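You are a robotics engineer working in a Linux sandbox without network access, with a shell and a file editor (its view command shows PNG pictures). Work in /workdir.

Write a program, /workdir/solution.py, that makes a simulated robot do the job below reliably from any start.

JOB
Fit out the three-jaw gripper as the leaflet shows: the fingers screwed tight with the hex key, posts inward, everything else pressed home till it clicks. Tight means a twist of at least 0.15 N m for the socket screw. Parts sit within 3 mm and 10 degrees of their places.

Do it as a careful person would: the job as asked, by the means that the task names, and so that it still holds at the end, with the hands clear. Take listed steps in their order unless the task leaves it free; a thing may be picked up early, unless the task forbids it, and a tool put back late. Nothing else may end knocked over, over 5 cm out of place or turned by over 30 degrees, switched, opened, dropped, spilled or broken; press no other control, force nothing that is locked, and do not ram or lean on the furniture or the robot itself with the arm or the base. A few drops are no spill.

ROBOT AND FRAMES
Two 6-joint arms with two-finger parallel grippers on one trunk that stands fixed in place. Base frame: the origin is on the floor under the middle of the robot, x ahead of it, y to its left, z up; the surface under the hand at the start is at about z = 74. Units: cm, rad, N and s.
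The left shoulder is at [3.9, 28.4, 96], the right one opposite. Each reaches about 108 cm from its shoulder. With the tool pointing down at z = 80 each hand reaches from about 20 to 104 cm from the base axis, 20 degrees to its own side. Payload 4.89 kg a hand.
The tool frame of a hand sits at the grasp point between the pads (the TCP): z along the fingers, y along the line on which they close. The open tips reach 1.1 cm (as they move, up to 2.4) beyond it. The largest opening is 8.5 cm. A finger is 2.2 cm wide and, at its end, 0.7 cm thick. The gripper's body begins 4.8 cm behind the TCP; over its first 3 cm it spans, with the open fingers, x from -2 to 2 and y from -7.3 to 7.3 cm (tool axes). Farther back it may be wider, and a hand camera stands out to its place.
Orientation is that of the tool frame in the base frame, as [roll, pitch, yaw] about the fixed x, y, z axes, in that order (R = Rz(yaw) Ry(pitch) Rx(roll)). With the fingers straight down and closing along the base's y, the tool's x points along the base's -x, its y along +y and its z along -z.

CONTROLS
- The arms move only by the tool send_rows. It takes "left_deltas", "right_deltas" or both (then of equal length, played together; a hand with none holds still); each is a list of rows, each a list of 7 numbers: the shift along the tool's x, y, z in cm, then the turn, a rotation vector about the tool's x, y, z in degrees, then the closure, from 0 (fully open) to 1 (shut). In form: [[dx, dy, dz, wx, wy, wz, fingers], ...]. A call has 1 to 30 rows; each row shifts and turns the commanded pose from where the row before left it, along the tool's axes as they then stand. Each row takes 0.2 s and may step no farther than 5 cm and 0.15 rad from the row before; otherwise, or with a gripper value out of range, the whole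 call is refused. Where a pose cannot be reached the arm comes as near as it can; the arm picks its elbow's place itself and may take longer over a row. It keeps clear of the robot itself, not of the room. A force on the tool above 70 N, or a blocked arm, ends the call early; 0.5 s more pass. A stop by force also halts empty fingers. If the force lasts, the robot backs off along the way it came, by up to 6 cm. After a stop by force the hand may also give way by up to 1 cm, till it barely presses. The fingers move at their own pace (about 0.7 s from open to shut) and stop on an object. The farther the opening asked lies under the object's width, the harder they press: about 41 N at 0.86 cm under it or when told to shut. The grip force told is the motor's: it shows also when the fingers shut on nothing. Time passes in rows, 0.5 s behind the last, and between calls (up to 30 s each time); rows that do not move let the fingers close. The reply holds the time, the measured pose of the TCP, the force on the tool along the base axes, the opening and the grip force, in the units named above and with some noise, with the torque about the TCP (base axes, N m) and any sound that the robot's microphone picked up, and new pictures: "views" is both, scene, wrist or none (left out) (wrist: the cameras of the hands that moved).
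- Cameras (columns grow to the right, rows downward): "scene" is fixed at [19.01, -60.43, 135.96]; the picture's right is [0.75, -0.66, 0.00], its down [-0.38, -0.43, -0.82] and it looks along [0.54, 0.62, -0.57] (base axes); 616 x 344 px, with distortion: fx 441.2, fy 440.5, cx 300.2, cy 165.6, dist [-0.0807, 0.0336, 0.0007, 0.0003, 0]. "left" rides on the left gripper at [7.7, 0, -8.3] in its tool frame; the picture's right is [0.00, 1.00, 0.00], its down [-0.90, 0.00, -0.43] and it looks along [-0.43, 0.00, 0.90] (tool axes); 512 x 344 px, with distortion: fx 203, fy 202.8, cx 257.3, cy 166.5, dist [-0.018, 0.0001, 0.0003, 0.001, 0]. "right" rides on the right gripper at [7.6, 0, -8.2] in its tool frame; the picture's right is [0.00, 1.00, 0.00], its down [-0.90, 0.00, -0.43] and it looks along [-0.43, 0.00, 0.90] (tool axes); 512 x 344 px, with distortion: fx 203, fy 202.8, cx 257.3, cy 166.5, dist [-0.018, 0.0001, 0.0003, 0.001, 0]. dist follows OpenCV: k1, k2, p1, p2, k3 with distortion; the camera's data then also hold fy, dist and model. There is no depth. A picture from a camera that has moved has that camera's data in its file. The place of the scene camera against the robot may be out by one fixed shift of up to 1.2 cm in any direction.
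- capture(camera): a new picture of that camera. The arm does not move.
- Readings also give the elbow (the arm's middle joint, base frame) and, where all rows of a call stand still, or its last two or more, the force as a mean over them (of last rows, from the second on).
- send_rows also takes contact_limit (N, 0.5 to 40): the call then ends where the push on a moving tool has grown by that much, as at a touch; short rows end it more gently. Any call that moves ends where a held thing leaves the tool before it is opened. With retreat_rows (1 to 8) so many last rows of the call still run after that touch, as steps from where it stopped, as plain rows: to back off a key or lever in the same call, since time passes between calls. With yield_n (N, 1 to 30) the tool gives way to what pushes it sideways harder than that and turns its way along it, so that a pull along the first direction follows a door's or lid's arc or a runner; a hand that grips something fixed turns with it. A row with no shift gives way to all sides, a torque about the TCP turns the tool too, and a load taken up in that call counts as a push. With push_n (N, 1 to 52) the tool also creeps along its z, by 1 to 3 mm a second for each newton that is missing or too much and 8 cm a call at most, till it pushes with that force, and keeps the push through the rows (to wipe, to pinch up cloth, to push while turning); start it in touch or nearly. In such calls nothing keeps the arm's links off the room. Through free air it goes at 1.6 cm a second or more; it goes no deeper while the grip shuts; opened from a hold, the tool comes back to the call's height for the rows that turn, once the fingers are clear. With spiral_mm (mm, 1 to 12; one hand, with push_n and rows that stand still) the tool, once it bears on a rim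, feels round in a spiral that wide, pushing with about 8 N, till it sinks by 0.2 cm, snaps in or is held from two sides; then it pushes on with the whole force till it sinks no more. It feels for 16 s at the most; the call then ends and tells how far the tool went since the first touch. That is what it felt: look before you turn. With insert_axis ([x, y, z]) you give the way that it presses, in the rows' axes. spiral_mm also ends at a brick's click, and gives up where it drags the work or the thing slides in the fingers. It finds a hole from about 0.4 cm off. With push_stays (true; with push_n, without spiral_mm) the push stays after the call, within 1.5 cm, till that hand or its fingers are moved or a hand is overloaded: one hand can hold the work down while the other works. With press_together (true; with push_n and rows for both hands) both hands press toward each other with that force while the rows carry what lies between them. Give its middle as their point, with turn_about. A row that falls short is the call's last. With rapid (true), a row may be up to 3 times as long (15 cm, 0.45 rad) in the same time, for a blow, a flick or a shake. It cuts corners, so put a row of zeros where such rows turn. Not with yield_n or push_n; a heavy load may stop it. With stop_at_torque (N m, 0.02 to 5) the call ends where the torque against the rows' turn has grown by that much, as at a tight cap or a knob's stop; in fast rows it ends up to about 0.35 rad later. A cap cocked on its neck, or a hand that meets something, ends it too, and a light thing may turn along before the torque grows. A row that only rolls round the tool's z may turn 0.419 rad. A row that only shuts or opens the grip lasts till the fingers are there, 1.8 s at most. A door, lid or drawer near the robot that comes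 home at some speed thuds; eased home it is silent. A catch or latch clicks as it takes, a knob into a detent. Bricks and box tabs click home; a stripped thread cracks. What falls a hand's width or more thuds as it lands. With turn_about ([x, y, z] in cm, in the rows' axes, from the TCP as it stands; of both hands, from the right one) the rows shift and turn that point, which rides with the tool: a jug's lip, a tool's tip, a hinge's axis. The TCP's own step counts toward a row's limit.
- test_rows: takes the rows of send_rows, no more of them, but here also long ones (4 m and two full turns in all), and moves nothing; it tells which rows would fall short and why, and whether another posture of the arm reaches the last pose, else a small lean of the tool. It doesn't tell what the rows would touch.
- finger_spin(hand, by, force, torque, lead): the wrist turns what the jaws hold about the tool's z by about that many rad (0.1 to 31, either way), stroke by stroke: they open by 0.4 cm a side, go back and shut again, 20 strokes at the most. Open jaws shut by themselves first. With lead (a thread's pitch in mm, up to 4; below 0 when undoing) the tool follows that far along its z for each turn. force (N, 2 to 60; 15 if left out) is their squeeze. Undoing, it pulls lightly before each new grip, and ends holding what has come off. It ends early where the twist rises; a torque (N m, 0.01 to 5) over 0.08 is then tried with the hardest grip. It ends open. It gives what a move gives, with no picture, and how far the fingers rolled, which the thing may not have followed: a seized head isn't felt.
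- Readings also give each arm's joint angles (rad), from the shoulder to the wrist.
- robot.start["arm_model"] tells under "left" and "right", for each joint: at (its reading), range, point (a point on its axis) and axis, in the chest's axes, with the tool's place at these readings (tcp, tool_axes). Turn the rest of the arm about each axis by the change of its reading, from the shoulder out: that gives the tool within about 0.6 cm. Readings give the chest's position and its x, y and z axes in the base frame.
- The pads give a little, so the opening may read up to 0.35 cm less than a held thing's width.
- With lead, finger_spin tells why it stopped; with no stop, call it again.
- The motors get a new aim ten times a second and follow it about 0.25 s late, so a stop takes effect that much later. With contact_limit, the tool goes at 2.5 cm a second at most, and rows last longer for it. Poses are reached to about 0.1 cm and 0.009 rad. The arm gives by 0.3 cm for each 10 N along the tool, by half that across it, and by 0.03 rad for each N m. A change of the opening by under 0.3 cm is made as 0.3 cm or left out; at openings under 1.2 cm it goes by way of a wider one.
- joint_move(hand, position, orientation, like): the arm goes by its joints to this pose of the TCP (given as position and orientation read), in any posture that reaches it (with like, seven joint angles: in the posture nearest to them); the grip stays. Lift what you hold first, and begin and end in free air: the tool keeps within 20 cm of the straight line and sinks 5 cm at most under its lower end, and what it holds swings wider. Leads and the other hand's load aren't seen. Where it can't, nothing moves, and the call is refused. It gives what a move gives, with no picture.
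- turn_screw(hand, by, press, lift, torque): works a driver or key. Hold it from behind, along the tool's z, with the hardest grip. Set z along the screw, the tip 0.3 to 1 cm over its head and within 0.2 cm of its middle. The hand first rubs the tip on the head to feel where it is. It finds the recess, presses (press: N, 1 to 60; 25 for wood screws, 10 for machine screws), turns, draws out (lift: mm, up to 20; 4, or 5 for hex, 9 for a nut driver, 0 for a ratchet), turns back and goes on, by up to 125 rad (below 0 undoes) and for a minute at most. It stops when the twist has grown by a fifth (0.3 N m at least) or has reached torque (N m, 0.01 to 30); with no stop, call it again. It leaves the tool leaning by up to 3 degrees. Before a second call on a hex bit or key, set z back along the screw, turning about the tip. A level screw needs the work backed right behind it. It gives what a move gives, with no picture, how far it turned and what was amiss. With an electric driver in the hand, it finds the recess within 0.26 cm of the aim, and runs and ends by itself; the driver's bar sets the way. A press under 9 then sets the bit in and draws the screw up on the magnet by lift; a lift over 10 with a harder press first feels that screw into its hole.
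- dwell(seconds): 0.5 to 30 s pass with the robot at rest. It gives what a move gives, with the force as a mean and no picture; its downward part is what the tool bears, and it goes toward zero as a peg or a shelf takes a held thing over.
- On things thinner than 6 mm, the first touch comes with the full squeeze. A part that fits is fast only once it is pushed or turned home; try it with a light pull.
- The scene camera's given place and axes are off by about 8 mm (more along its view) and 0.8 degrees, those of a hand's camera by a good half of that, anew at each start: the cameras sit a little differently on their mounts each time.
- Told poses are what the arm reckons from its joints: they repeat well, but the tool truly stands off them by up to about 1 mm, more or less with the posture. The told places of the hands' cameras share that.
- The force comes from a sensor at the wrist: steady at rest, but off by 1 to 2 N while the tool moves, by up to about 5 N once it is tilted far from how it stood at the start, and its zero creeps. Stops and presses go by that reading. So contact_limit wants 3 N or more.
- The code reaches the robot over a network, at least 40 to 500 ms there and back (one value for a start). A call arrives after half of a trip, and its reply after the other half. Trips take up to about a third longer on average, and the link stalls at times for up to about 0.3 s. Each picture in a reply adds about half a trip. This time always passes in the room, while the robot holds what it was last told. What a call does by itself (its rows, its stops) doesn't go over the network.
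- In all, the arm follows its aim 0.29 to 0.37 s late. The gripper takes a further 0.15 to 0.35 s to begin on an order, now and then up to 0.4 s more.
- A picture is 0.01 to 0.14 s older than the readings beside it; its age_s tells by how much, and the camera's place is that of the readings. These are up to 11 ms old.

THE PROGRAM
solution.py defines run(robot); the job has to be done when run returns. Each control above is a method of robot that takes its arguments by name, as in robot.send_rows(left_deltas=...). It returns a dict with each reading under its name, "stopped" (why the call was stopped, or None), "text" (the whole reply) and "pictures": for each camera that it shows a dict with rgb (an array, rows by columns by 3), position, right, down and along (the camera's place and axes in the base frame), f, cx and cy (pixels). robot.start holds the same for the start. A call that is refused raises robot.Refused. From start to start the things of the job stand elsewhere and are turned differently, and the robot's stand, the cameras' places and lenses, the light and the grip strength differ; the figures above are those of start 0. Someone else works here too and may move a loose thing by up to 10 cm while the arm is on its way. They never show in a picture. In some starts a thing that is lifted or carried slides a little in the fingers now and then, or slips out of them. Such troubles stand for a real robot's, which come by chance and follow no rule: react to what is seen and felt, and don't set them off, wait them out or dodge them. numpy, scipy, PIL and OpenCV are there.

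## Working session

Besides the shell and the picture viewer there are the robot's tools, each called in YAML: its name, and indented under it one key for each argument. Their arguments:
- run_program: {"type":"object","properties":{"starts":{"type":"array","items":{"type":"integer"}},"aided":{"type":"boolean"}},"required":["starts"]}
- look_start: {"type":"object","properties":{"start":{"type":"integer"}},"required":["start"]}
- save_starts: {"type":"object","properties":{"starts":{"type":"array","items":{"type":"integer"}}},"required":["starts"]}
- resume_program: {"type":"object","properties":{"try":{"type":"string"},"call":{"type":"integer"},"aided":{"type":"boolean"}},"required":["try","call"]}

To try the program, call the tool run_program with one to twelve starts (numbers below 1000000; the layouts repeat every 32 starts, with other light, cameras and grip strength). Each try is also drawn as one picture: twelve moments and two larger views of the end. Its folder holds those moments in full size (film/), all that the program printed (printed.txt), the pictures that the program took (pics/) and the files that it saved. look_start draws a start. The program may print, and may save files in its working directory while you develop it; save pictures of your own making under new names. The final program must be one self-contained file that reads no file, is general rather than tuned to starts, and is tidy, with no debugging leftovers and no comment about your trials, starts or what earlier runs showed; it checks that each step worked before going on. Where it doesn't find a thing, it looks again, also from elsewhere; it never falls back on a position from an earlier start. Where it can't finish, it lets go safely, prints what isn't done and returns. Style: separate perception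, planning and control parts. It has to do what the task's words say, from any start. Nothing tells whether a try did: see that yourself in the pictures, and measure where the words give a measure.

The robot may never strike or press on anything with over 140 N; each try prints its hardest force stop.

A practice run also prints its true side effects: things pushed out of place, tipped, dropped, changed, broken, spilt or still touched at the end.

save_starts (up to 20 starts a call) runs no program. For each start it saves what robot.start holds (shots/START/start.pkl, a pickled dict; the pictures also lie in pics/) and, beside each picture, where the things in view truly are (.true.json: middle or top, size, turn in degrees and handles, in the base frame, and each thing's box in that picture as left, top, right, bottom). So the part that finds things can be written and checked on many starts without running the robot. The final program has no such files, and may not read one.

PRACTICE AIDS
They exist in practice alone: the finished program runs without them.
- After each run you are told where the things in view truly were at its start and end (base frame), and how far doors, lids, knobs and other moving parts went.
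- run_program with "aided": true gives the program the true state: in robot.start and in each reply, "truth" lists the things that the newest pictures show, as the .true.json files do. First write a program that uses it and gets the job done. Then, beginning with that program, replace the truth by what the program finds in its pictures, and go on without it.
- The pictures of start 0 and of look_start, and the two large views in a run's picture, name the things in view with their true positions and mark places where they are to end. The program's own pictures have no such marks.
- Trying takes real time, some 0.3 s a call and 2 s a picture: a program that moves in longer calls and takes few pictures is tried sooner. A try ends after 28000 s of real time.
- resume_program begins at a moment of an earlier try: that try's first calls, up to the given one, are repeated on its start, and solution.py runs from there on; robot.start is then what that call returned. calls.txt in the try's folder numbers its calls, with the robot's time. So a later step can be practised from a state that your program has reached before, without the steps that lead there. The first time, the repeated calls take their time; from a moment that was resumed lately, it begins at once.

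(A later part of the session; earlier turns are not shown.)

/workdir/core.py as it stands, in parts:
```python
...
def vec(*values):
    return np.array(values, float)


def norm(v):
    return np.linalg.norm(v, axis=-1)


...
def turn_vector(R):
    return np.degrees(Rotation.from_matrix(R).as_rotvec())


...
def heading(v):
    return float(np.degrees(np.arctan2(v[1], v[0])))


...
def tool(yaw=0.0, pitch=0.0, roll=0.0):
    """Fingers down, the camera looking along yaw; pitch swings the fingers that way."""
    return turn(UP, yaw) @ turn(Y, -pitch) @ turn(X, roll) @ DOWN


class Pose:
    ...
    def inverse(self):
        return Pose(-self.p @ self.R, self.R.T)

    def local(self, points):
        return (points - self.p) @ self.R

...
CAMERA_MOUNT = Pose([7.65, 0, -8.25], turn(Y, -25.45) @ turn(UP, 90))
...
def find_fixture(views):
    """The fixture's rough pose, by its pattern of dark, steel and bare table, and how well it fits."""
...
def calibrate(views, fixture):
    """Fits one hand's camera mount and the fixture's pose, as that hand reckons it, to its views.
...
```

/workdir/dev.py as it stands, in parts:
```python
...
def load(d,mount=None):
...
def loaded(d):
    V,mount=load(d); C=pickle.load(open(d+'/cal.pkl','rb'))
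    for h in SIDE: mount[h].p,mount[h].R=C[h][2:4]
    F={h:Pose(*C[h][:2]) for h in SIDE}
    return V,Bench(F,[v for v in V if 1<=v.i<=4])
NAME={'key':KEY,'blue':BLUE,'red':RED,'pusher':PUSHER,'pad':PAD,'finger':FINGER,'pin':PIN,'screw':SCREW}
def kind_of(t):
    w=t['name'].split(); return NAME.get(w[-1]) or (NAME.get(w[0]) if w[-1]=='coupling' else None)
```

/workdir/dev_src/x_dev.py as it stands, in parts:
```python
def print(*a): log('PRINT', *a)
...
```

```bash
cd /workdir; grep PRINT runs/027_start*/log.txt | sed 's/runs.027_//;s/.log.txt//' | awk '{print}' | uniq -c | head -90; cat fp.txt
```

```text
      1 start21:PRINT Trouble: a move was stopped (stopped in row 12 (left hand): the held thing left the tool; the commanded pose is now the measured one)
      1 start21:PRINT Trouble: a move was stopped (stopped in row 4 (right hand): the held thing left the tool; the commanded pose is now the measured one)
      1 start21:PRINT Trouble: the fingers did not close on the pin
      1 start21:PRINT Trouble: a move was stopped (stopped in row 29 (left hand): the held thing left the tool; the commanded pose is now the measured one)
      1 start21:PRINT Trouble: a move was stopped (stopped in row 2 (left hand): the held thing left the tool; the commanded pose is now the measured one)
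      1 start36:PRINT Trouble: a move was stopped (stopped in row 11 (left hand): the held thing left the tool; the commanded pose is now the measured one)
      1 start36:PRINT Trouble: the finger slid down in the fingers
      1 start36:PRINT Trouble: the fingers did not close on the screw
      1 start38:PRINT Trouble: a move was stopped (stopped in row 9 (right hand): the held thing left the tool; the commanded pose is now the measured one)
      1 start42:PRINT Trouble: the fingers did not close on the blue coupling
      1 start42:PRINT Trouble: a move was stopped (stopped in row 14 (left hand): the held thing left the tool; the commanded pose is now the measured one)
      1 start42:PRINT Trouble: there is no room to grip the pin
      1 start44:PRINT Trouble: the fingers did not close on the screw
      2 start44:PRINT Trouble: there is no room to grip the screw
      1 start44:PRINT Trouble: the fingers did not close on the screw
     11 start44:PRINT Trouble: there is no room to grip the screw
      1 start47:PRINT Trouble: a move was stopped (stopped in row 16 (right hand): the held thing left the tool; the commanded pose is now the measured one)
      3 start49:PRINT Trouble: the gripper's body was not made out
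026_start16  FALSE screw q0.05 [ 7.  -1.8  1.4]  FALSE screw q0.05 [-8.4 16.7  0.6]
026_start21  FALSE screw q0.09 [-10.3 -13.5   0.6]  FALSE screw q0.03 [-4.5  9.4  0.9]
026_start27  true pin q0.14 [ 5.  -8.6  1. ]
026_start29  FALSE pin q0.02 [-9.7  6.4  0.9]  true screw q0.21 [2.6 7.1 1.4]  true screw q0.10 [2.7 7.3 1.4]  FALSE screw q0.04 [  3.8 -10.6   0.6]
026_start33
026_start34
026_start35  FALSE pin q0.11 [-9.9  6.5  0.8]  FALSE screw q0.11 [ -4.4 -11.2   0.6]  FALSE screw q0.09 [ -5.7 -19.7   0.6]
026_start36  FALSE screw q0.05 [ -5.5 -12.5   0.6]
026_start37
026_start52  true pin q0.10 [ 1.3 -8.6  1. ]  FALSE screw q0.05 [ 1.7 -8.5  1. ]
026_start8
026_start9  FALSE screw q0.00 [-14.7 -11.    0.6]
025_start0  FALSE screw q0.02 [6.7 0.1 1.4]  FALSE screw q0.00 [-8.   7.4  1.4]
025_start11
025_start16  FALSE screw q0.06 [-8.4 16.8  0.6]  FALSE screw q0.04 [-7.  25.2  0.6]
025_start21  FALSE screw q0.13 [-10.5 -13.5   0.6]  FALSE screw q0.03 [-4.6  9.4  0.9]
025_start27  true pin q0.17 [ 5.  -8.6  1. ]
025_start28  FALSE screw q0.09 [2.6 9.5 0.6]
025_start29  FALSE pin q0.07 [-9.9  6.4  0.8]  true screw q0.22 [2.6 7.1 1.4]  FALSE screw q0.05 [  3.8 -10.6   0.6]  FALSE screw q0.02 [-6.1 27.7  0.6]
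025_start30  FALSE screw q0.05 [  0.3 -12.9   0.6]  FALSE screw q0.04 [-20.1 -30.9   0.6]
025_start6  FALSE screw q0.25 [-1.1  7.9  1.3]  true screw q0.13 [0.  8.  1.2]  true screw q0.12 [-0.   7.4  1.4]
025_start7  true pin q0.20 [-2.3  8.7  1. ]
025_start8  true pin q0.25 [ 4.2 -9.1  0.9]
025_start9
```

```bash
cd /workdir; cut -c1-260 runs/027_start49/log.txt | head -30
```

```text
#1  t=3.0 {'views': 'wrist'} | l[9] [53.23, 34.73, 95.05] lean[0.1, 9.9] yaw0.0 F[-0.2, 0.0, 0.3] Tz0.0 g8.5/0.1 | r[9] [53.22, -33.3, 95.01] lean[-0.1, 9.9] yaw-0.0 F[0.1, 0.8, 0.2] Tz0.01 g8.5/0.1 PIC1 
#2  t=6.0 {'views': 'wrist'} | l[9] [72.21, 34.68, 94.99] lean[-0.1, 0.0] yaw-0.1 F[-0.6, -0.4, 0.1] Tz0.0 g8.5/0.1 | r[9] [72.17, -33.32, 95.02] lean[0.0, 0.0] yaw0.0 F[-0.2, 0.0, -0.3] Tz-0.04 g8.5/0.1 PIC2 
#3  t=9.1 {'views': 'wrist'} | l[9] [72.2, 14.71, 95.0] lean[-0.1, 0.0] yaw-0.1 F[0.3, 0.2, 0.0] Tz0.0 g8.5/0.1 | r[9] [72.15, -13.29, 94.98] lean[0.0, 0.0] yaw0.0 F[0.1, -0.1, 0.3] Tz-0.01 g8.5/0.1 PIC3 
#4  t=12.2 {'views': 'wrist'} | l[9] [53.19, 14.71, 94.94] lean[0.2, 9.8] yaw-0.2 F[-0.2, 0.7, -0.4] Tz0.02 g8.5/0.0 | r[9] [53.18, -13.31, 94.99] lean[0.0, 9.9] yaw-0.0 F[0.1, 0.4, 0.1] Tz0.02 g8.5/0.0 PIC4 
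#5  t=15.5 {} | r[10] [47.96, -46.01, 102.02] lean[0.1, 0.2] yaw-0.0 F[0.1, 0.6, 0.0] Tz-0.01 g8.5/0.0 
#6  t=19.9 {'views': 'wrist'} | l[17] [67.16, 0.7, 86.48] lean[-0.1, -0.2] yaw89.9 F[-0.5, -0.5, 0.2] Tz0.0 g8.5/0.1 PIC5 
#7  t=22.5 {'views': 'wrist'} | l[7] [67.15, 0.68, 86.52] lean[0.2, -0.2] yaw-0.2 F[0.5, 0.8, 0.2] Tz0.01 g8.5/0.0 PIC6 
#8  t=25.0 {'views': 'wrist'} | l[7] [67.14, 0.68, 86.49] lean[-0.2, -0.2] yaw-90.1 F[-0.7, 0.3, 0.0] Tz0.0 g8.5/0.0 PIC7 
#9  t=27.6 {'views': 'wrist'} | l[7] [67.17, 0.68, 86.43] lean[-0.1, 0.1] yaw-179.0 F[0.1, 0.7, -0.7] Tz0.0 g8.5/0.0 PIC8 
#10  t=34.1 {} | l[25] [50.03, 35.03, 101.95] lean[-0.1, 0.1] yaw0.2 F[-0.2, 0.1, -0.2] Tz0.01 g8.5/0.1 
#11  t=38.5 {'views': 'wrist'} | r[17] [67.2, 0.64, 86.46] lean[0.1, -0.0] yaw-90.0 F[0.0, 0.3, -0.1] Tz-0.02 g8.5/0.0 PIC9 
#12  t=41.0 {'views': 'wrist'} | r[7] [67.2, 0.63, 86.48] lean[0.1, 0.1] yaw0.1 F[0.1, 0.3, 0.4] Tz-0.01 g8.5/0.1 PIC10 
#13  t=43.6 {'views': 'wrist'} | r[7] [67.22, 0.74, 86.49] lean[0.0, 0.2] yaw89.9 F[0.4, 0.1, 0.3] Tz0.0 g8.5/0.0 PIC11 
#14  t=46.1 {'views': 'wrist'} | r[7] [67.18, 0.7, 86.5] lean[-0.2, 0.0] yaw179.1 F[0.5, 0.1, 0.1] Tz-0.01 g8.5/0.0 PIC12 
PRINT Trouble: the gripper's body was not made out
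===== recover
#15  t=48.1 {} | r[2] [67.17, 0.68, 89.48] lean[-0.2, 0.0] yaw179.1 F[0.4, -0.1, -0.1] Tz-0.03 g8.5/0.0 
#16  t=54.7 {'views': 'wrist'} | l[28] [35.97, 7.99, 94.89] lean[0.1, 9.9] yaw0.1 F[-0.5, 1.4, -0.2] Tz0.03 g8.5/0.0 | r[28] [36.07, -42.05, 94.96] lean[0.1, 9.9] yaw-0.0 F[-0.1, 0.0, -0.3] Tz0.03 g8.5/0.0 PIC13 
#17  t=56.8 {'views': 'wrist'} | l[4] [36.02, 7.99, 94.94] lean[0.2, -0.1] yaw0.1 F[0.4, 0.5, -0.6] Tz0.0 g8.5/0.0 | r[4] [36.04, -42.04, 95.0] lean[0.0, -0.2] yaw-0.0 F[0.5, 0.4, -0.3] Tz-0.02 g8.5/0.2 PIC14 
#18  t=59.9 {'views': 'wrist'} | l[9] [36.03, -12.02, 94.9] lean[0.2, 0.0] yaw0.1 F[-0.6, 0.5, -0.6] Tz0.0 g8.5/0.0 | r[9] [35.99, -40.03, 95.0] lean[0.0, -0.2] yaw-0.0 F[0.2, 0.1, -0.2] Tz-0.04 g8.5/0.1 PIC15 
#19  t=62.0 {'views': 'wrist'} | l[4] [36.04, -12.0, 94.98] lean[-0.1, 10.1] yaw0.1 F[-0.6, 0.1, 0.4] Tz0.0 g8.5/0.2 | r[4] [36.01, -40.0, 95.01] lean[-0.2, 10.0] yaw0.0 F[-0.1, -0.1, 0.0] Tz-0.02 g8.5/0.0 PIC16 
#20  t=64.5 {} | r[6] [48.11, -45.97, 101.98] lean[0.1, 0.1] yaw0.1 F[0.0, 0.5, -0.6] Tz-0.02 g8.5/0.1 
#21  t=68.9 {'views': 'wrist'} | l[17] [30.0, -26.05, 86.46] lean[-0.1, 0.0] yaw90.0 F[-0.2, 0.2, 0.2] Tz0.01 g8.5/0.1 PIC17 
#22  t=71.5 {'views': 'wrist'} | l[7] [30.02, -26.0, 86.47] lean[-0.1, -0.0] yaw0.1 F[-0.4, 0.0, 0.1] Tz0.01 g8.5/0.1 PIC18 
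#23  t=74.0 {'views': 'wrist'} | l[7] [30.02, -26.01, 86.47] lean[-0.1, 0.1] yaw-90.0 F[-0.2, 0.5, -0.1] Tz0.01 g8.5/0.1 PIC19 
#24  t=76.5 {'views': 'wrist'} | l[7] [30.02, -26.03, 86.49] lean[0.2, 0.1] yaw-178.9 F[0.0, 0.2, 0.5] Tz0.01 g8.5/0.1 PIC20 
PRINT Trouble: the gripper's body was not made out
===== recover
#25  t=78.5 {} | l[2] [29.99, -25.99, 89.51] lean[0.1, 0.1] yaw-178.8 F[0.0, 0.1, -0.4] Tz0.0 g8.5/0.0 
#26  t=84.9 {'views': 'wrist'} | l[27] [36.02, 8.0, 94.98] lean[0.2, 10.0] yaw0.0 F[0.5, 0.4, -0.3] Tz0.01 g8.5/0.0 | r[27] [36.0, -41.97, 95.0] lean[0.0, 9.9] yaw0.1 F[0.0, 0.0, -0.2] Tz0.01 g8.5/0.0 PIC21 
```

View /workdir/runs/027_start49/film.png

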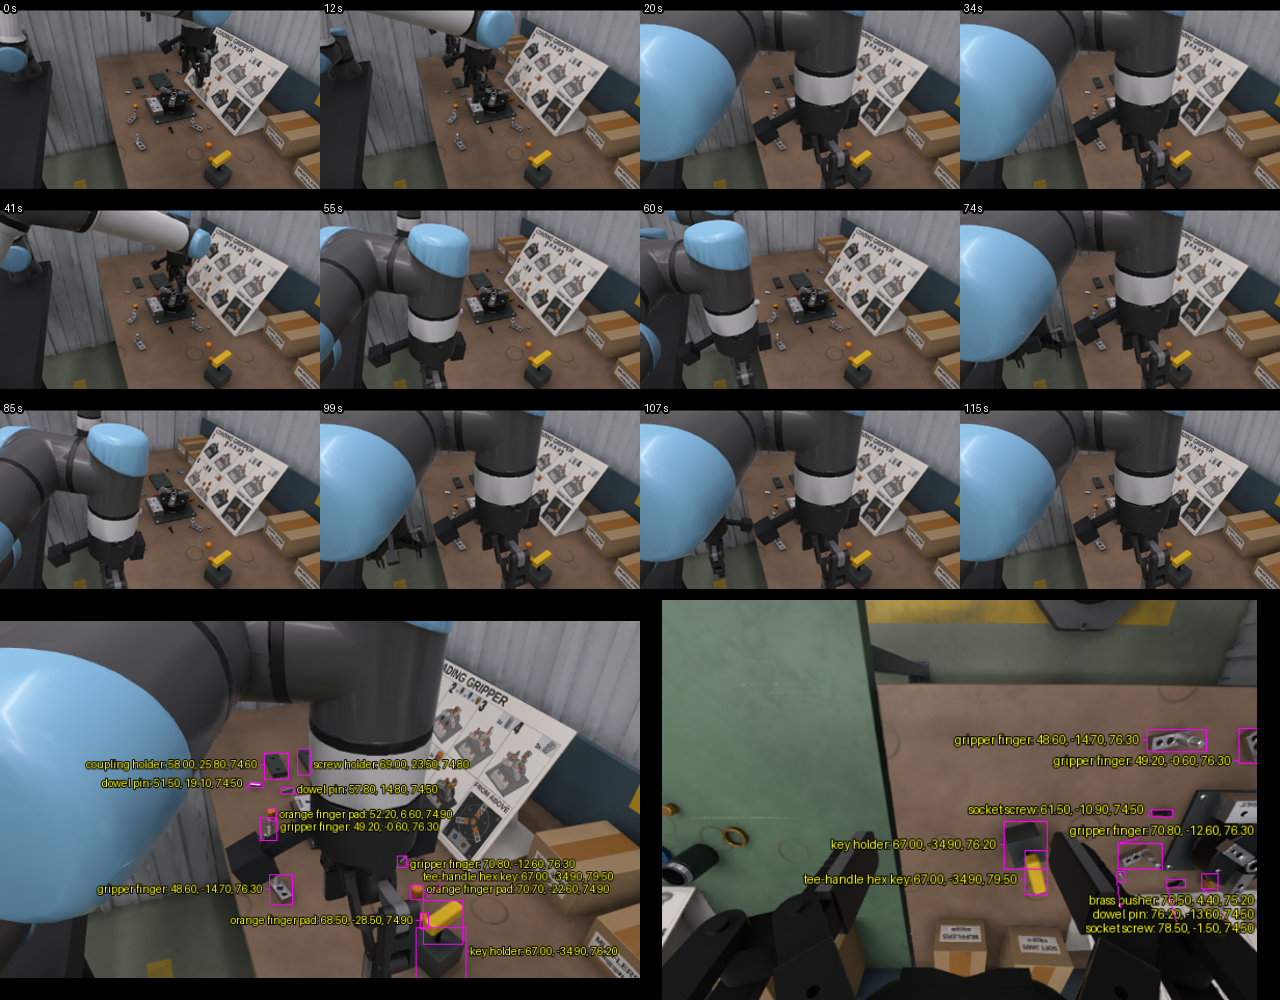

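```bash
cd /workdir; export OMP_NUM_THREADS=1 OPENBLAS_NUM_THREADS=1; sed -n 20,60p dev.py; cat > t_49.py <<'EOF'
from dev import *
V,mount=load('runs/027_start49')
fx,sc=find_fixture([v for v in V if v.i==0]); print(fx.p,heading(fx.R[:,0]),sc)
ov=[v for v in V if 1<=v.i<=4]
f2,sc=find_fixture(ov[4:]); print('from overview',f2.p,heading(f2.R[:,0]),sc/4)
for name,start in (('rough',fx),('overview',f2),('true',Pose([67.5,2,74]))):
  for h,rng in (('left',range(5,9)),('right',range(9,13))):
    mount[h].p,mount[h].R=CAMERA_MOUNT.p,CAMERA_MOUNT.R
    close=[v for v in V if v.i in rng and v.hand==h]
    t=time.time(); f,share=calibrate(close+[v for v in ov[4:] if v.hand==h],start)
    d=CAMERA_MOUNT.inverse()@mount[h]
    print(name,h,f.p.round(2),round(heading(f.R[:,0]),2),round(share,2),d.p.round(2),turn_vector(d.R).round(2),round(time.time()-t,1))
    print('   told',(close[0].tool.local(vec(*close[0].told))-CAMERA_MOUNT.p).round(2))
EOF
python3 t_49.py
```

```text
        fx,sc=find_fixture([v for v in V if v.i==0]); F={}; OK={}
        for h in SIDE:
            F[h],OK[h]=calibrate([v for v in V if v.hand==h and (v.tag=='calib' or v.tag=='survey' and v.i in (3,4))],fx)
        pickle.dump(({h:(F[h].p,F[h].R,mount[h].p,mount[h].R,OK[h]) for h in SIDE}),open(c,'wb'))
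    C=pickle.load(open(c,'rb'))
    for h in SIDE: mount[h].p,mount[h].R=C[h][2:4]
    return V,{h:Pose(*C[h][:2]) for h in SIDE},mount,{h:C[h][4] for h in SIDE}
def truths(V):
    T=[]
    for v in V:
        for t in v.truth or []:
            if not any(u['name']==t['name'] and norm(vec(*u['centre'])-t['centre'])<0.5 for u in T): T.append(t)
    return T
DIRS=sorted(glob.glob('runs/01[56]_*'),key=lambda d:int(d.split('start')[1]))
def tile(ims,cols,out):
    H=max(i.shape[0] for i in ims);W=max(i.shape[1] for i in ims)
    ims=[cv2.copyMakeBorder(i,0,H-i.shape[0],0,W-i.shape[1],0) for i in ims]
    while len(ims)%cols: ims.append(np.zeros_like(ims[0]))
    cv2.imwrite(out,np.vstack([np.hstack(ims[i:i+cols]) for i in range(0,len(ims),cols)])[...,::-1])
def patch(v,P,r=30,s=3,text='',lines=(),img=None,gain=1):
    u=v.project(vec(*P)); im=np.clip((v.rgb if img is None else img)*gain,0,255).astype('u1')
    M=np.array([[-s,0,s*(u[0]+r)],[0,-s,s*(u[1]+r)]]); o=cv2.warpAffine(im,M,(int(2*r*s),int(2*r*s)),flags=cv2.INTER_CUBIC)
    for sol,col in lines:
        for so in sol:
            q=v.project(so.corners())@M[:,:2].T+M[:,2]
            cv2.polylines(o,[cv2.convexHull(np.round(q*16).astype('i4'))],True,col,1,cv2.LINE_AA,4)
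    cv2.putText(o,text,(2,11),0,0.4,(0,255,255),1); return o
def loaded(d):
    V,mount=load(d); C=pickle.load(open(d+'/cal.pkl','rb'))
    for h in SIDE: mount[h].p,mount[h].R=C[h][2:4]
    F={h:Pose(*C[h][:2]) for h in SIDE}
    return V,Bench(F,[v for v in V if 1<=v.i<=4])
NAME={'key':KEY,'blue':BLUE,'red':RED,'pusher':PUSHER,'pad':PAD,'finger':FINGER,'pin':PIN,'screw':SCREW}
def kind_of(t):
    w=t['name'].split(); return NAME.get(w[-1]) or (NAME.get(w[0]) if w[-1]=='coupling' else None)
[67.2  0.7 74. ] 0.0 1.3715219298998516
from overview [67.2  1.5 74. ] 0.0 0.47310548399885494
rough left [67.47  1.94 74.  ] -0.02 0.91 [ 0.47 -0.18 -0.02] [-0.2   0.45  0.15] 0.4
   told [0.02 0.01 0.01]
rough right [67.13  1.35 74.  ] 0.93 0.28 [ 0.44 -0.88  0.21] [-2.54 -0.8  -1.16] 0.4
   told [ 0.06  0.08 -0.08]
overview left [67.47  1.94 74.  ] -0.02 0.91 [ 0.47 -0.18 -0.02] [-0.19  0.46  0.15] 0.4
   told [0.02 0.01 0.01]
overview right [67.5   1.99 74.  ] -0.06 0.92 [-0.08  0.34  0.24] [-0.17 -0.09 -0.04] 0.3
   told [ 0.06  0.08 -0.08]
true left [67.47  1.94 74.  ] -0.03 0.91 [ 0.48 -0.18 -0.02] [-0.2   0.45  0.15] 0.3
   told [0.02 0.01 0.01]
true right [67.5   1.99 74.  ] -0.06 0.92 [-0.08  0.34  0.24] [-0.18 -0.09 -0.05] 0.3
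   told [ 0.06  0.08 -0.08]
```

```bash
cd /workdir; grep -n -E "PRINT|TRUE|GRIP|STOCK|LAY|=====" runs/027_start44/log.txt | cut -c1-220 | tail -75 | head -60
```

```text
375:TRUE pressed proud=-0.06 pin [-2.2 -3.9  7.3] err [-0.05  0.01  0.  ] yaw 5.0 tilt 2
376:===== finger
378:TRUE sight same=True q=0.54 (0, 0) head=0 finger [-19.    1.5   2.3] err [ 0.04 -0.13  0.  ] yaw -55.0 tilt 0
379:GRIP right finger (0, 0) ready True held [0.  0.  0.3] w 2.0 3.6
398:TRUE pressed proud=-0.09 finger [4.5 0.  9.7] err [-0.01  0.02  0.  ] yaw -1.0 tilt 0
399:===== finger
401:TRUE sight same=True q=0.49 (0, 0) head=0 finger [-16.8 -23.3   2.3] err [-0.15  0.01  0.  ] yaw 133.0 tilt 0
402:GRIP right finger (0, 0) ready True held [0.  0.  0.3] w 2.0 3.6
421:TRUE pressed proud=-0.10 finger [-2.2  3.9  9.7] err [-0.07 -0.1   0.  ] yaw 120.0 tilt 0
422:===== finger
424:TRUE sight same=True q=0.55 (0, 0) head=0 finger [-12.9 -15.4   2.3] err [-0.08 -0.    0.  ] yaw 162.0 tilt 0
425:GRIP right finger (0, 0) ready True held [0.  0.  0.3] w 2.0 3.6
444:TRUE pressed proud=-0.13 finger [-2.2 -3.9  9.7] err [-0.05  0.01  0.  ] yaw -120.0 tilt 0
445:===== screw
448:TRUE sight same=True q=0.41 (90, 0) head=-132 screw [-1.6 38.8  0.6] err [0.04 0.04 0.07] yaw 108.0 tilt 81
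449:GRIP left screw (90, 0) ready True held [1.09 0.   1.92] w 0.78 2.38
481:TRUE pressed proud=-0.09 screw [6.1 0.  8.7] err [-0.01  0.03  0.  ] yaw 117.0 tilt 0
482:===== screw
484:TRUE sight same=True q=0.38 (90, 0) head=-57 screw [10.3 -5.2  0.6] err [-0.04 -0.01  0.07] yaw 124.0 tilt 81
485:GRIP right screw (90, 0) ready False held [ 0.   -0.    1.98] w 1.3 2.83
490:LAY screw off 1
498:TRUE sight same=True q=0.40 (90, 0) head=165 screw [-18.   -3.1   0.6] err [-0.08 -0.03  0.07] yaw -74.0 tilt 81
499:GRIP right screw (90, 0) ready True held [1.09 0.   1.92] w 0.78 2.38
530:TRUE pressed proud=-0.03 screw [-3.   5.3  8.7] err [ 0.02 -0.02  0.  ] yaw -150.0 tilt 0
531:===== screw
534:TRUE sight same=True q=0.15 (180, 0) head=-4 screw [ 4.2 -5.5  2.2] err [ 0.47 -0.82  0.95] yaw 2.0 tilt 81
535:GRIP right screw (180, 0) ready False held [-0.62  0.    2.28] w 1.3 2.9
541:PRINT Trouble: the fingers did not close on the screw
542:===== recover
553:STOCK True key32 pad57 pad41 pad39 scr22(180, 0)
554:===== screw
555:PRINT Trouble: there is no room to grip the screw
556:===== recover
567:STOCK True key38 pad58 pad38 pad37 scr22(180, 0)
568:===== screw
569:PRINT Trouble: there is no room to grip the screw
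570:===== recover
581:STOCK False key30 pad59 pad36 pad36 scr19(180, 0)
587:STOCK False key38 pad53 pad44 pad40 scr19(180, 0)
588:===== screw
589:PRINT Trouble: there is no room to grip the screw
590:===== recover
602:STOCK True key37 pad59 pad40 pad36 scr21(180, 0)
603:===== screw
604:PRINT Trouble: there is no room to grip the screw
605:===== recover
616:STOCK True key38 pad59 pad40 pad37 scr22(180, 0)
617:===== screw
618:PRINT Trouble: there is no room to grip the screw
619:===== recover
630:STOCK True key38 pad58 pad42 pad38 scr21(180, 0)
631:===== screw
632:PRINT Trouble: there is no room to grip the screw
633:===== recover
644:STOCK True key38 pad58 pad41 pad37 scr21(180, 0)
645:===== screw
646:PRINT Trouble: there is no room to grip the screw
647:===== recover
658:STOCK True key38 pad59 pad38 pad37 scr21(180, 0)
659:===== screw
```

```bash
cd /workdir; grep -n -E "PRINT|TRUE|GRIP|STOCK|LAY|=====" runs/027_start44/log.txt | cut -c1-200 | head -42; sed -n 531,543p runs/027_start44/log.txt | cut -c1-250; cat > t_tr.py <<'EOF'
from dev import *
d='runs/'+sys.argv[1]; kind=NAME[sys.argv[2]]
V,B=loaded(d); seen=[]
for v in V:
    for t in v.truth or []:
        if kind_of(t) is kind:
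            c=B.frame.local(vec(*t['centre']))
            if not any(norm(c-s)<0.25 for s in seen): seen.append(c); print(v.n,v.tag,c.round(1),t['yaw'],t['tilt'])
EOF
python3 t_tr.py 027_start44 screw; cat t_s.py
```

```text
15:STOCK True key37 blu38 red44 pad63 pus45 pad39 pad39 fin57 fin50 fin47 pin42 pin40 pin31 scr46 scr42 scr37
19:TRUE sight same=True q=0.40 (90, 0) head=26 red coupling [-1.5 10.1  0.8] err [-0.   -0.06 -0.  ] yaw -157.0 tilt 90
20:GRIP left red coupling (90, 0) ready False held [0.7  0.37 1.72] w 1.6 4.4
25:LAY red coupling off 0
34:TRUE sight same=True q=0.31 (90, 0) head=-83 screw [ 6.7 -3.1  1.4] err [-0.02 -0.04  0.07] yaw 100.0 tilt 81
35:GRIP right screw (90, 0) ready False held [1.29 0.64 2.13] w 1.3 3.17
41:PRINT Trouble: the fingers did not close on the screw
42:===== recover
53:STOCK False key39 blu36 red42 pad59 pus45 pad40 pad37 fin54 fin51 fin46 pin43 pin40 pin31 scr43 scr42 scr18(180, 0)
59:STOCK True key39 blu36 red41 pad53 pus46 pad41 pad42 fin54 fin48 fin48 pin43 pin40 pin33 scr44 scr43 scr20
60:PRINT Trouble: there is no room to grip the screw
61:===== recover
73:STOCK False key38 blu36 red41 pad59 pus44 pad39 pad37 fin53 fin51 fin48 pin44 pin39 pin31 scr44 scr42 scr17(180, 0)
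79:STOCK False key38 blu35 red41 pad55 pus46 pad41 pad40 fin53 fin49 fin49 pin43 pin38 pin33 scr44 scr42 scr18
80:PRINT Trouble: there is no room to grip the screw
81:===== recover
93:STOCK False key37 blu36 red41 pad59 pus44 pad39 pad37 fin53 fin51 fin47 pin44 pin39 pin30 scr43 scr42 scr17(180, 0)
99:STOCK False key38 blu35 red41 pad53 pus46 pad39 pad40 fin53 fin49 fin49 pin44 pin39 pin33 scr44 scr42 scr15(180, 0)
100:===== blue coupling
103:TRUE sight same=True q=0.37 (90, 0) head=167 blue coupling [-10.4  12.3   0.8] err [ 0.01 -0.   -0.  ] yaw -14.0 tilt 90
104:GRIP left blue coupling (90, 0) ready True held [ 1.   -0.    1.72] w 1.6 3.2
136:TRUE pressed proud=-0.09 blue coupling [-7.9  2.4  4.6] err [-0.05 -0.01  0.  ] yaw 93.0 tilt 0
137:===== red coupling
140:TRUE sight same=True q=0.28 (90, 0) head=-66 red coupling [-19.5  12.    0.8] err [-0.01  0.02 -0.  ] yaw 24.0 tilt 90
141:GRIP left red coupling (90, 0) ready True held [-1.    0.    1.72] w 1.6 3.2
173:TRUE pressed proud=-0.09 red coupling [-7.9 -2.4  4.6] err [-0.04 -0.01  0.  ] yaw 118.0 tilt 0
174:===== pusher
176:TRUE sight same=True q=0.55 (90, 0) head=74 pusher [-14.9  -4.5   1.2] err [-0.03 -0.04 -0.  ] yaw 165.0 tilt 90
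177:GRIP right pusher (90, 0) ready True held [-1.1   0.    2.08] w 2.4 3.95
209:TRUE pressed proud=-0.01 pusher [0.  0.  7.9] err [-0.01  0.01  0.  ] yaw 90.0 tilt 0
210:===== pin
212:TRUE sight same=True q=0.37 (90, 0) head=-176 pin [ 9.4 23.2  0.5] err [ 0.23 -0.02 -0.  ] yaw -177.0 tilt 90
213:GRIP left pin (90, 0) ready True held [1.05 0.   2.02] w 1.0 2.6
248:TRUE pressed proud=-0.14 pin [4.5 0.  7.3] err [-0.01  0.02  0.  ] yaw 106.0 tilt 1
249:===== pin
252:TRUE sight same=True q=0.24 (90, 0) head=81 pin [10.4  5.7  0.5] err [-0.08 -0.26 -0.  ] yaw 80.0 tilt 90
253:GRIP left pin (90, 0) ready True held [1.05 0.   2.02] w 1.0 1.6
288:TRUE pressed proud=-0.11 pin [-2.2  3.9  7.3] err [-0.07 -0.    0.  ] yaw 118.0 tilt 1
289:===== pin
291:TRUE sight same=True q=0.37 (90, 0) head=9 pin [  4.9 -13.7   0.5] err [ 0.06  0.05 -0.  ] yaw -170.0 tilt 90
292:GRIP right pin (90, 0) ready True held [-1.05  0.    2.02] w 1.0 2.6
325:TRUE pressed proud=0.02 pin [-2.2 -3.9  7.3] err [0.05 0.01 0.  ] yaw -111.0 tilt 180
===== screw
#387  t=1087.2 {} | l[10] [50.05, 34.93, 102.15] lean[0.2, 0.2] yaw-0.1 F[0.6, 0.1, 0.3] Tz-0.03 g0.0/26.8 
#388  t=1093.0 {'views': 'wrist'} | r[24] [69.93, -12.32, 85.48] lean[18.8, 15.4] yaw129.8 F[-0.3, -0.2, -0.6] Tz-0.02 g2.87/0.1 PIC85 
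TRUE sight same=True q=0.15 (180, 0) head=-4 screw [ 4.2 -5.5  2.2] err [ 0.47 -0.82  0.95] yaw 2.0 tilt 81
GRIP right screw (180, 0) ready False held [-0.62  0.    2.28] w 1.3 2.9
#389  t=1095.1 {} | r[2] [68.97, -11.18, 82.77] lean[18.8, 15.4] yaw129.8 F[-0.3, 0.0, -0.5] Tz0.0 g2.87/0.0 
#390  t=1099.0 {'contact_limit': 4} | r[16] [67.52, -9.44, 77.72] lean[18.8, 15.4] yaw129.8 F[-0.4, -0.1, 0.1] Tz-0.01 g2.87/0.1 
#391  t=1100.6 {} | r[1] [67.63, -9.48, 77.99] lean[18.8, 15.3] yaw129.9 F[1.1, -1.2, 5.2] Tz-0.04 g0.0/27.3 
#392  t=1102.5 {} | r[1] [67.64, -9.49, 78.0] lean[18.7, 15.5] yaw129.8 F[-0.7, -0.2, -0.7] Tz-0.03 g2.87/0.1 
#393  t=1103.9 {} | r[2] [69.66, -12.11, 85.45] lean[18.8, 15.4] yaw129.8 F[-0.5, -0.2, -0.7] Tz-0.06 g2.87/0.1 
PRINT Trouble: the fingers did not close on the screw
===== recover
#394  t=1105.0 {} | r[2] [70.49, -13.09, 88.13] lean[18.8, 15.4] yaw129.8 F[-0.5, 0.0, -1.1] Tz-0.03 g2.87/0.0 
0  [-1.7 38.8  0.5] 108.0 81
0  [10.3 -5.2  0.5] 124.0 81
0  [ 6.7 -3.   1.3] 100.0 81
34 search [ 3.7 -4.7  1.3] 2.0 81
352 sight screw [ 6.1 -0.   8.7] 117.0 0
362 sight screw [-17.9  -3.1   0.5] -74.0 81
388 sight screw [-3.1  5.3  8.7] -150.0 0
395 search [ 3.4 -4.4  1.3] 2.0 81
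from t_det import *
# t_s.py run kind x y z tagfilter nfrom : show best views near a local point
d='runs/'+sys.argv[1]; kind=NAME[sys.argv[2]]; loc=vec(*map(float,sys.argv[3:6])); tag=sys.argv[6]; n0=int(sys.argv[7]); n1=int(sys.argv[8])
V,B=loaded(d); c=B.frame@loc; ims=[]; mat={PIN:'steel',FINGER:'steel',SCREW:'black',PAD:'amber',PUSHER:'amber',BLUE:'blue',RED:'red',KEY:'yellow'}[kind]
vs=[v for v in V if v.tag.startswith(tag) and n0<=v.n<=n1 and (np.abs(v.project(c)-[256,172])<[240,160]).all()]
vs=sorted(vs,key=lambda v:-sharpness(v.camera.p-c))[:8]
for v in vs:
    l=Look(v,B); r=int(3.5*v.focal[0]/norm(v.camera.p-c)); s=110/r; m=l.maps[mat]
    f=fit_posture(kind,kind.postures[0],c,0,[l],B); rate(f,[l]); print(v.n,v.tag,B.frame.local(f.pose.p).round(2),round(heading(f.axis)),round(f.quality,2))
    ims.append(patch(v,c,r,s,f'{v.n}',lines=[(f.solids,(255,0,0))],gain=1.5))
    ims.append(patch(v,c,r,s,img=np.dstack([np.nan_to_num(m),np.nan_to_num(m),np.isnan(m)*.5])*255))
tile(ims,8,sys.argv[9] if len(sys.argv)>9 else 'v/a.png')
```

```bash
cd /workdir; export OMP_NUM_THREADS=1 OPENBLAS_NUM_THREADS=1; sed -n 32,42p runs/027_start44/log.txt | cut -c1-250; python3 t_s.py 027_start44 screw 5.5 -3.5 1.3 "" 0 30 v/a.png;  python3 t_s.py 027_start44 screw 3.7 -4.7 1.3 "" 31 60 v/b.png
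```

```text
#26  t=95.8 {} | l[11] [49.94, 35.03, 101.99] lean[-0.2, 0.1] yaw0.1 F[0.1, 0.2, 0.0] Tz-0.01 g3.99/0.0 
#27  t=100.5 {'views': 'wrist'} | r[16] [72.18, -7.9, 84.9] lean[2.2, 14.0] yaw-43.6 F[-0.4, 0.1, -0.1] Tz0.01 g3.2/0.2 PIC14 
TRUE sight same=True q=0.31 (90, 0) head=-83 screw [ 6.7 -3.1  1.4] err [-0.02 -0.04  0.07] yaw 100.0 tilt 81
GRIP right screw (90, 0) ready False held [1.29 0.64 2.13] w 1.3 3.17
#28  t=104.5 {} | r[2] [71.43, -7.67, 82.19] lean[2.2, 14.0] yaw-43.6 F[-0.5, 0.0, 0.1] Tz0.01 g3.2/0.0 
#29  t=108.5 {'contact_limit': 4} | r[16] [70.15, -7.48, 76.96] lean[2.2, 14.0] yaw-43.6 F[0.5, -0.6, 1.0] Tz0.03 g3.2/0.2 
#30  t=110.0 {} | r[1] [70.15, -7.5, 77.05] lean[2.2, 14.0] yaw-44.1 F[-0.4, -0.9, 5.7] Tz-0.03 g0.0/25.7 
#31  t=111.9 {} | r[1] [70.15, -7.51, 77.06] lean[2.2, 14.0] yaw-44.1 F[-0.2, 0.0, -0.3] Tz0.01 g3.2/0.2 
#32  t=113.1 {} | r[2] [72.04, -7.8, 84.95] lean[2.2, 14.0] yaw-44.1 F[-0.5, 0.1, -0.8] Tz-0.01 g3.2/0.0 
PRINT Trouble: the fingers did not close on the screw
===== recover
27 sight screw [ 5.9  -3.1   1.37] 48 0.03
14 bearings [ 6.67 -3.1   1.37] -84 0.36
9 bearings [ 5.5  -3.4   1.37] 55 -0.22
13 bearings [ 6.58 -3.1   1.37] -88 0.29
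6 bearings [ 6.7  -3.04  1.37] -84 0.29
11 bearings [ 5.5  -3.5   1.37] 60 0.0
8 bearings [ 5.5  -3.5   1.37] 60 0.0
12 bearings [ 5.5  -3.5   1.37] 60 0.0
55 search [ 4.7  -4.8   1.37] -119 0.11
39 search [ 4.7  -4.77  1.37] -120 0.11
42 search [ 4.8  -4.97  1.37] -137 0.11
58 search [ 3.44 -5.78  1.37] 22 0.23
56 search [ 4.1  -5.1   1.37] 40 0.0
40 search [ 4.1  -5.1   1.37] 40 0.0
41 search [ 4.1  -5.1   1.37] 40 0.0
57 search [ 4.1  -5.1   1.37] 40 0.0
```

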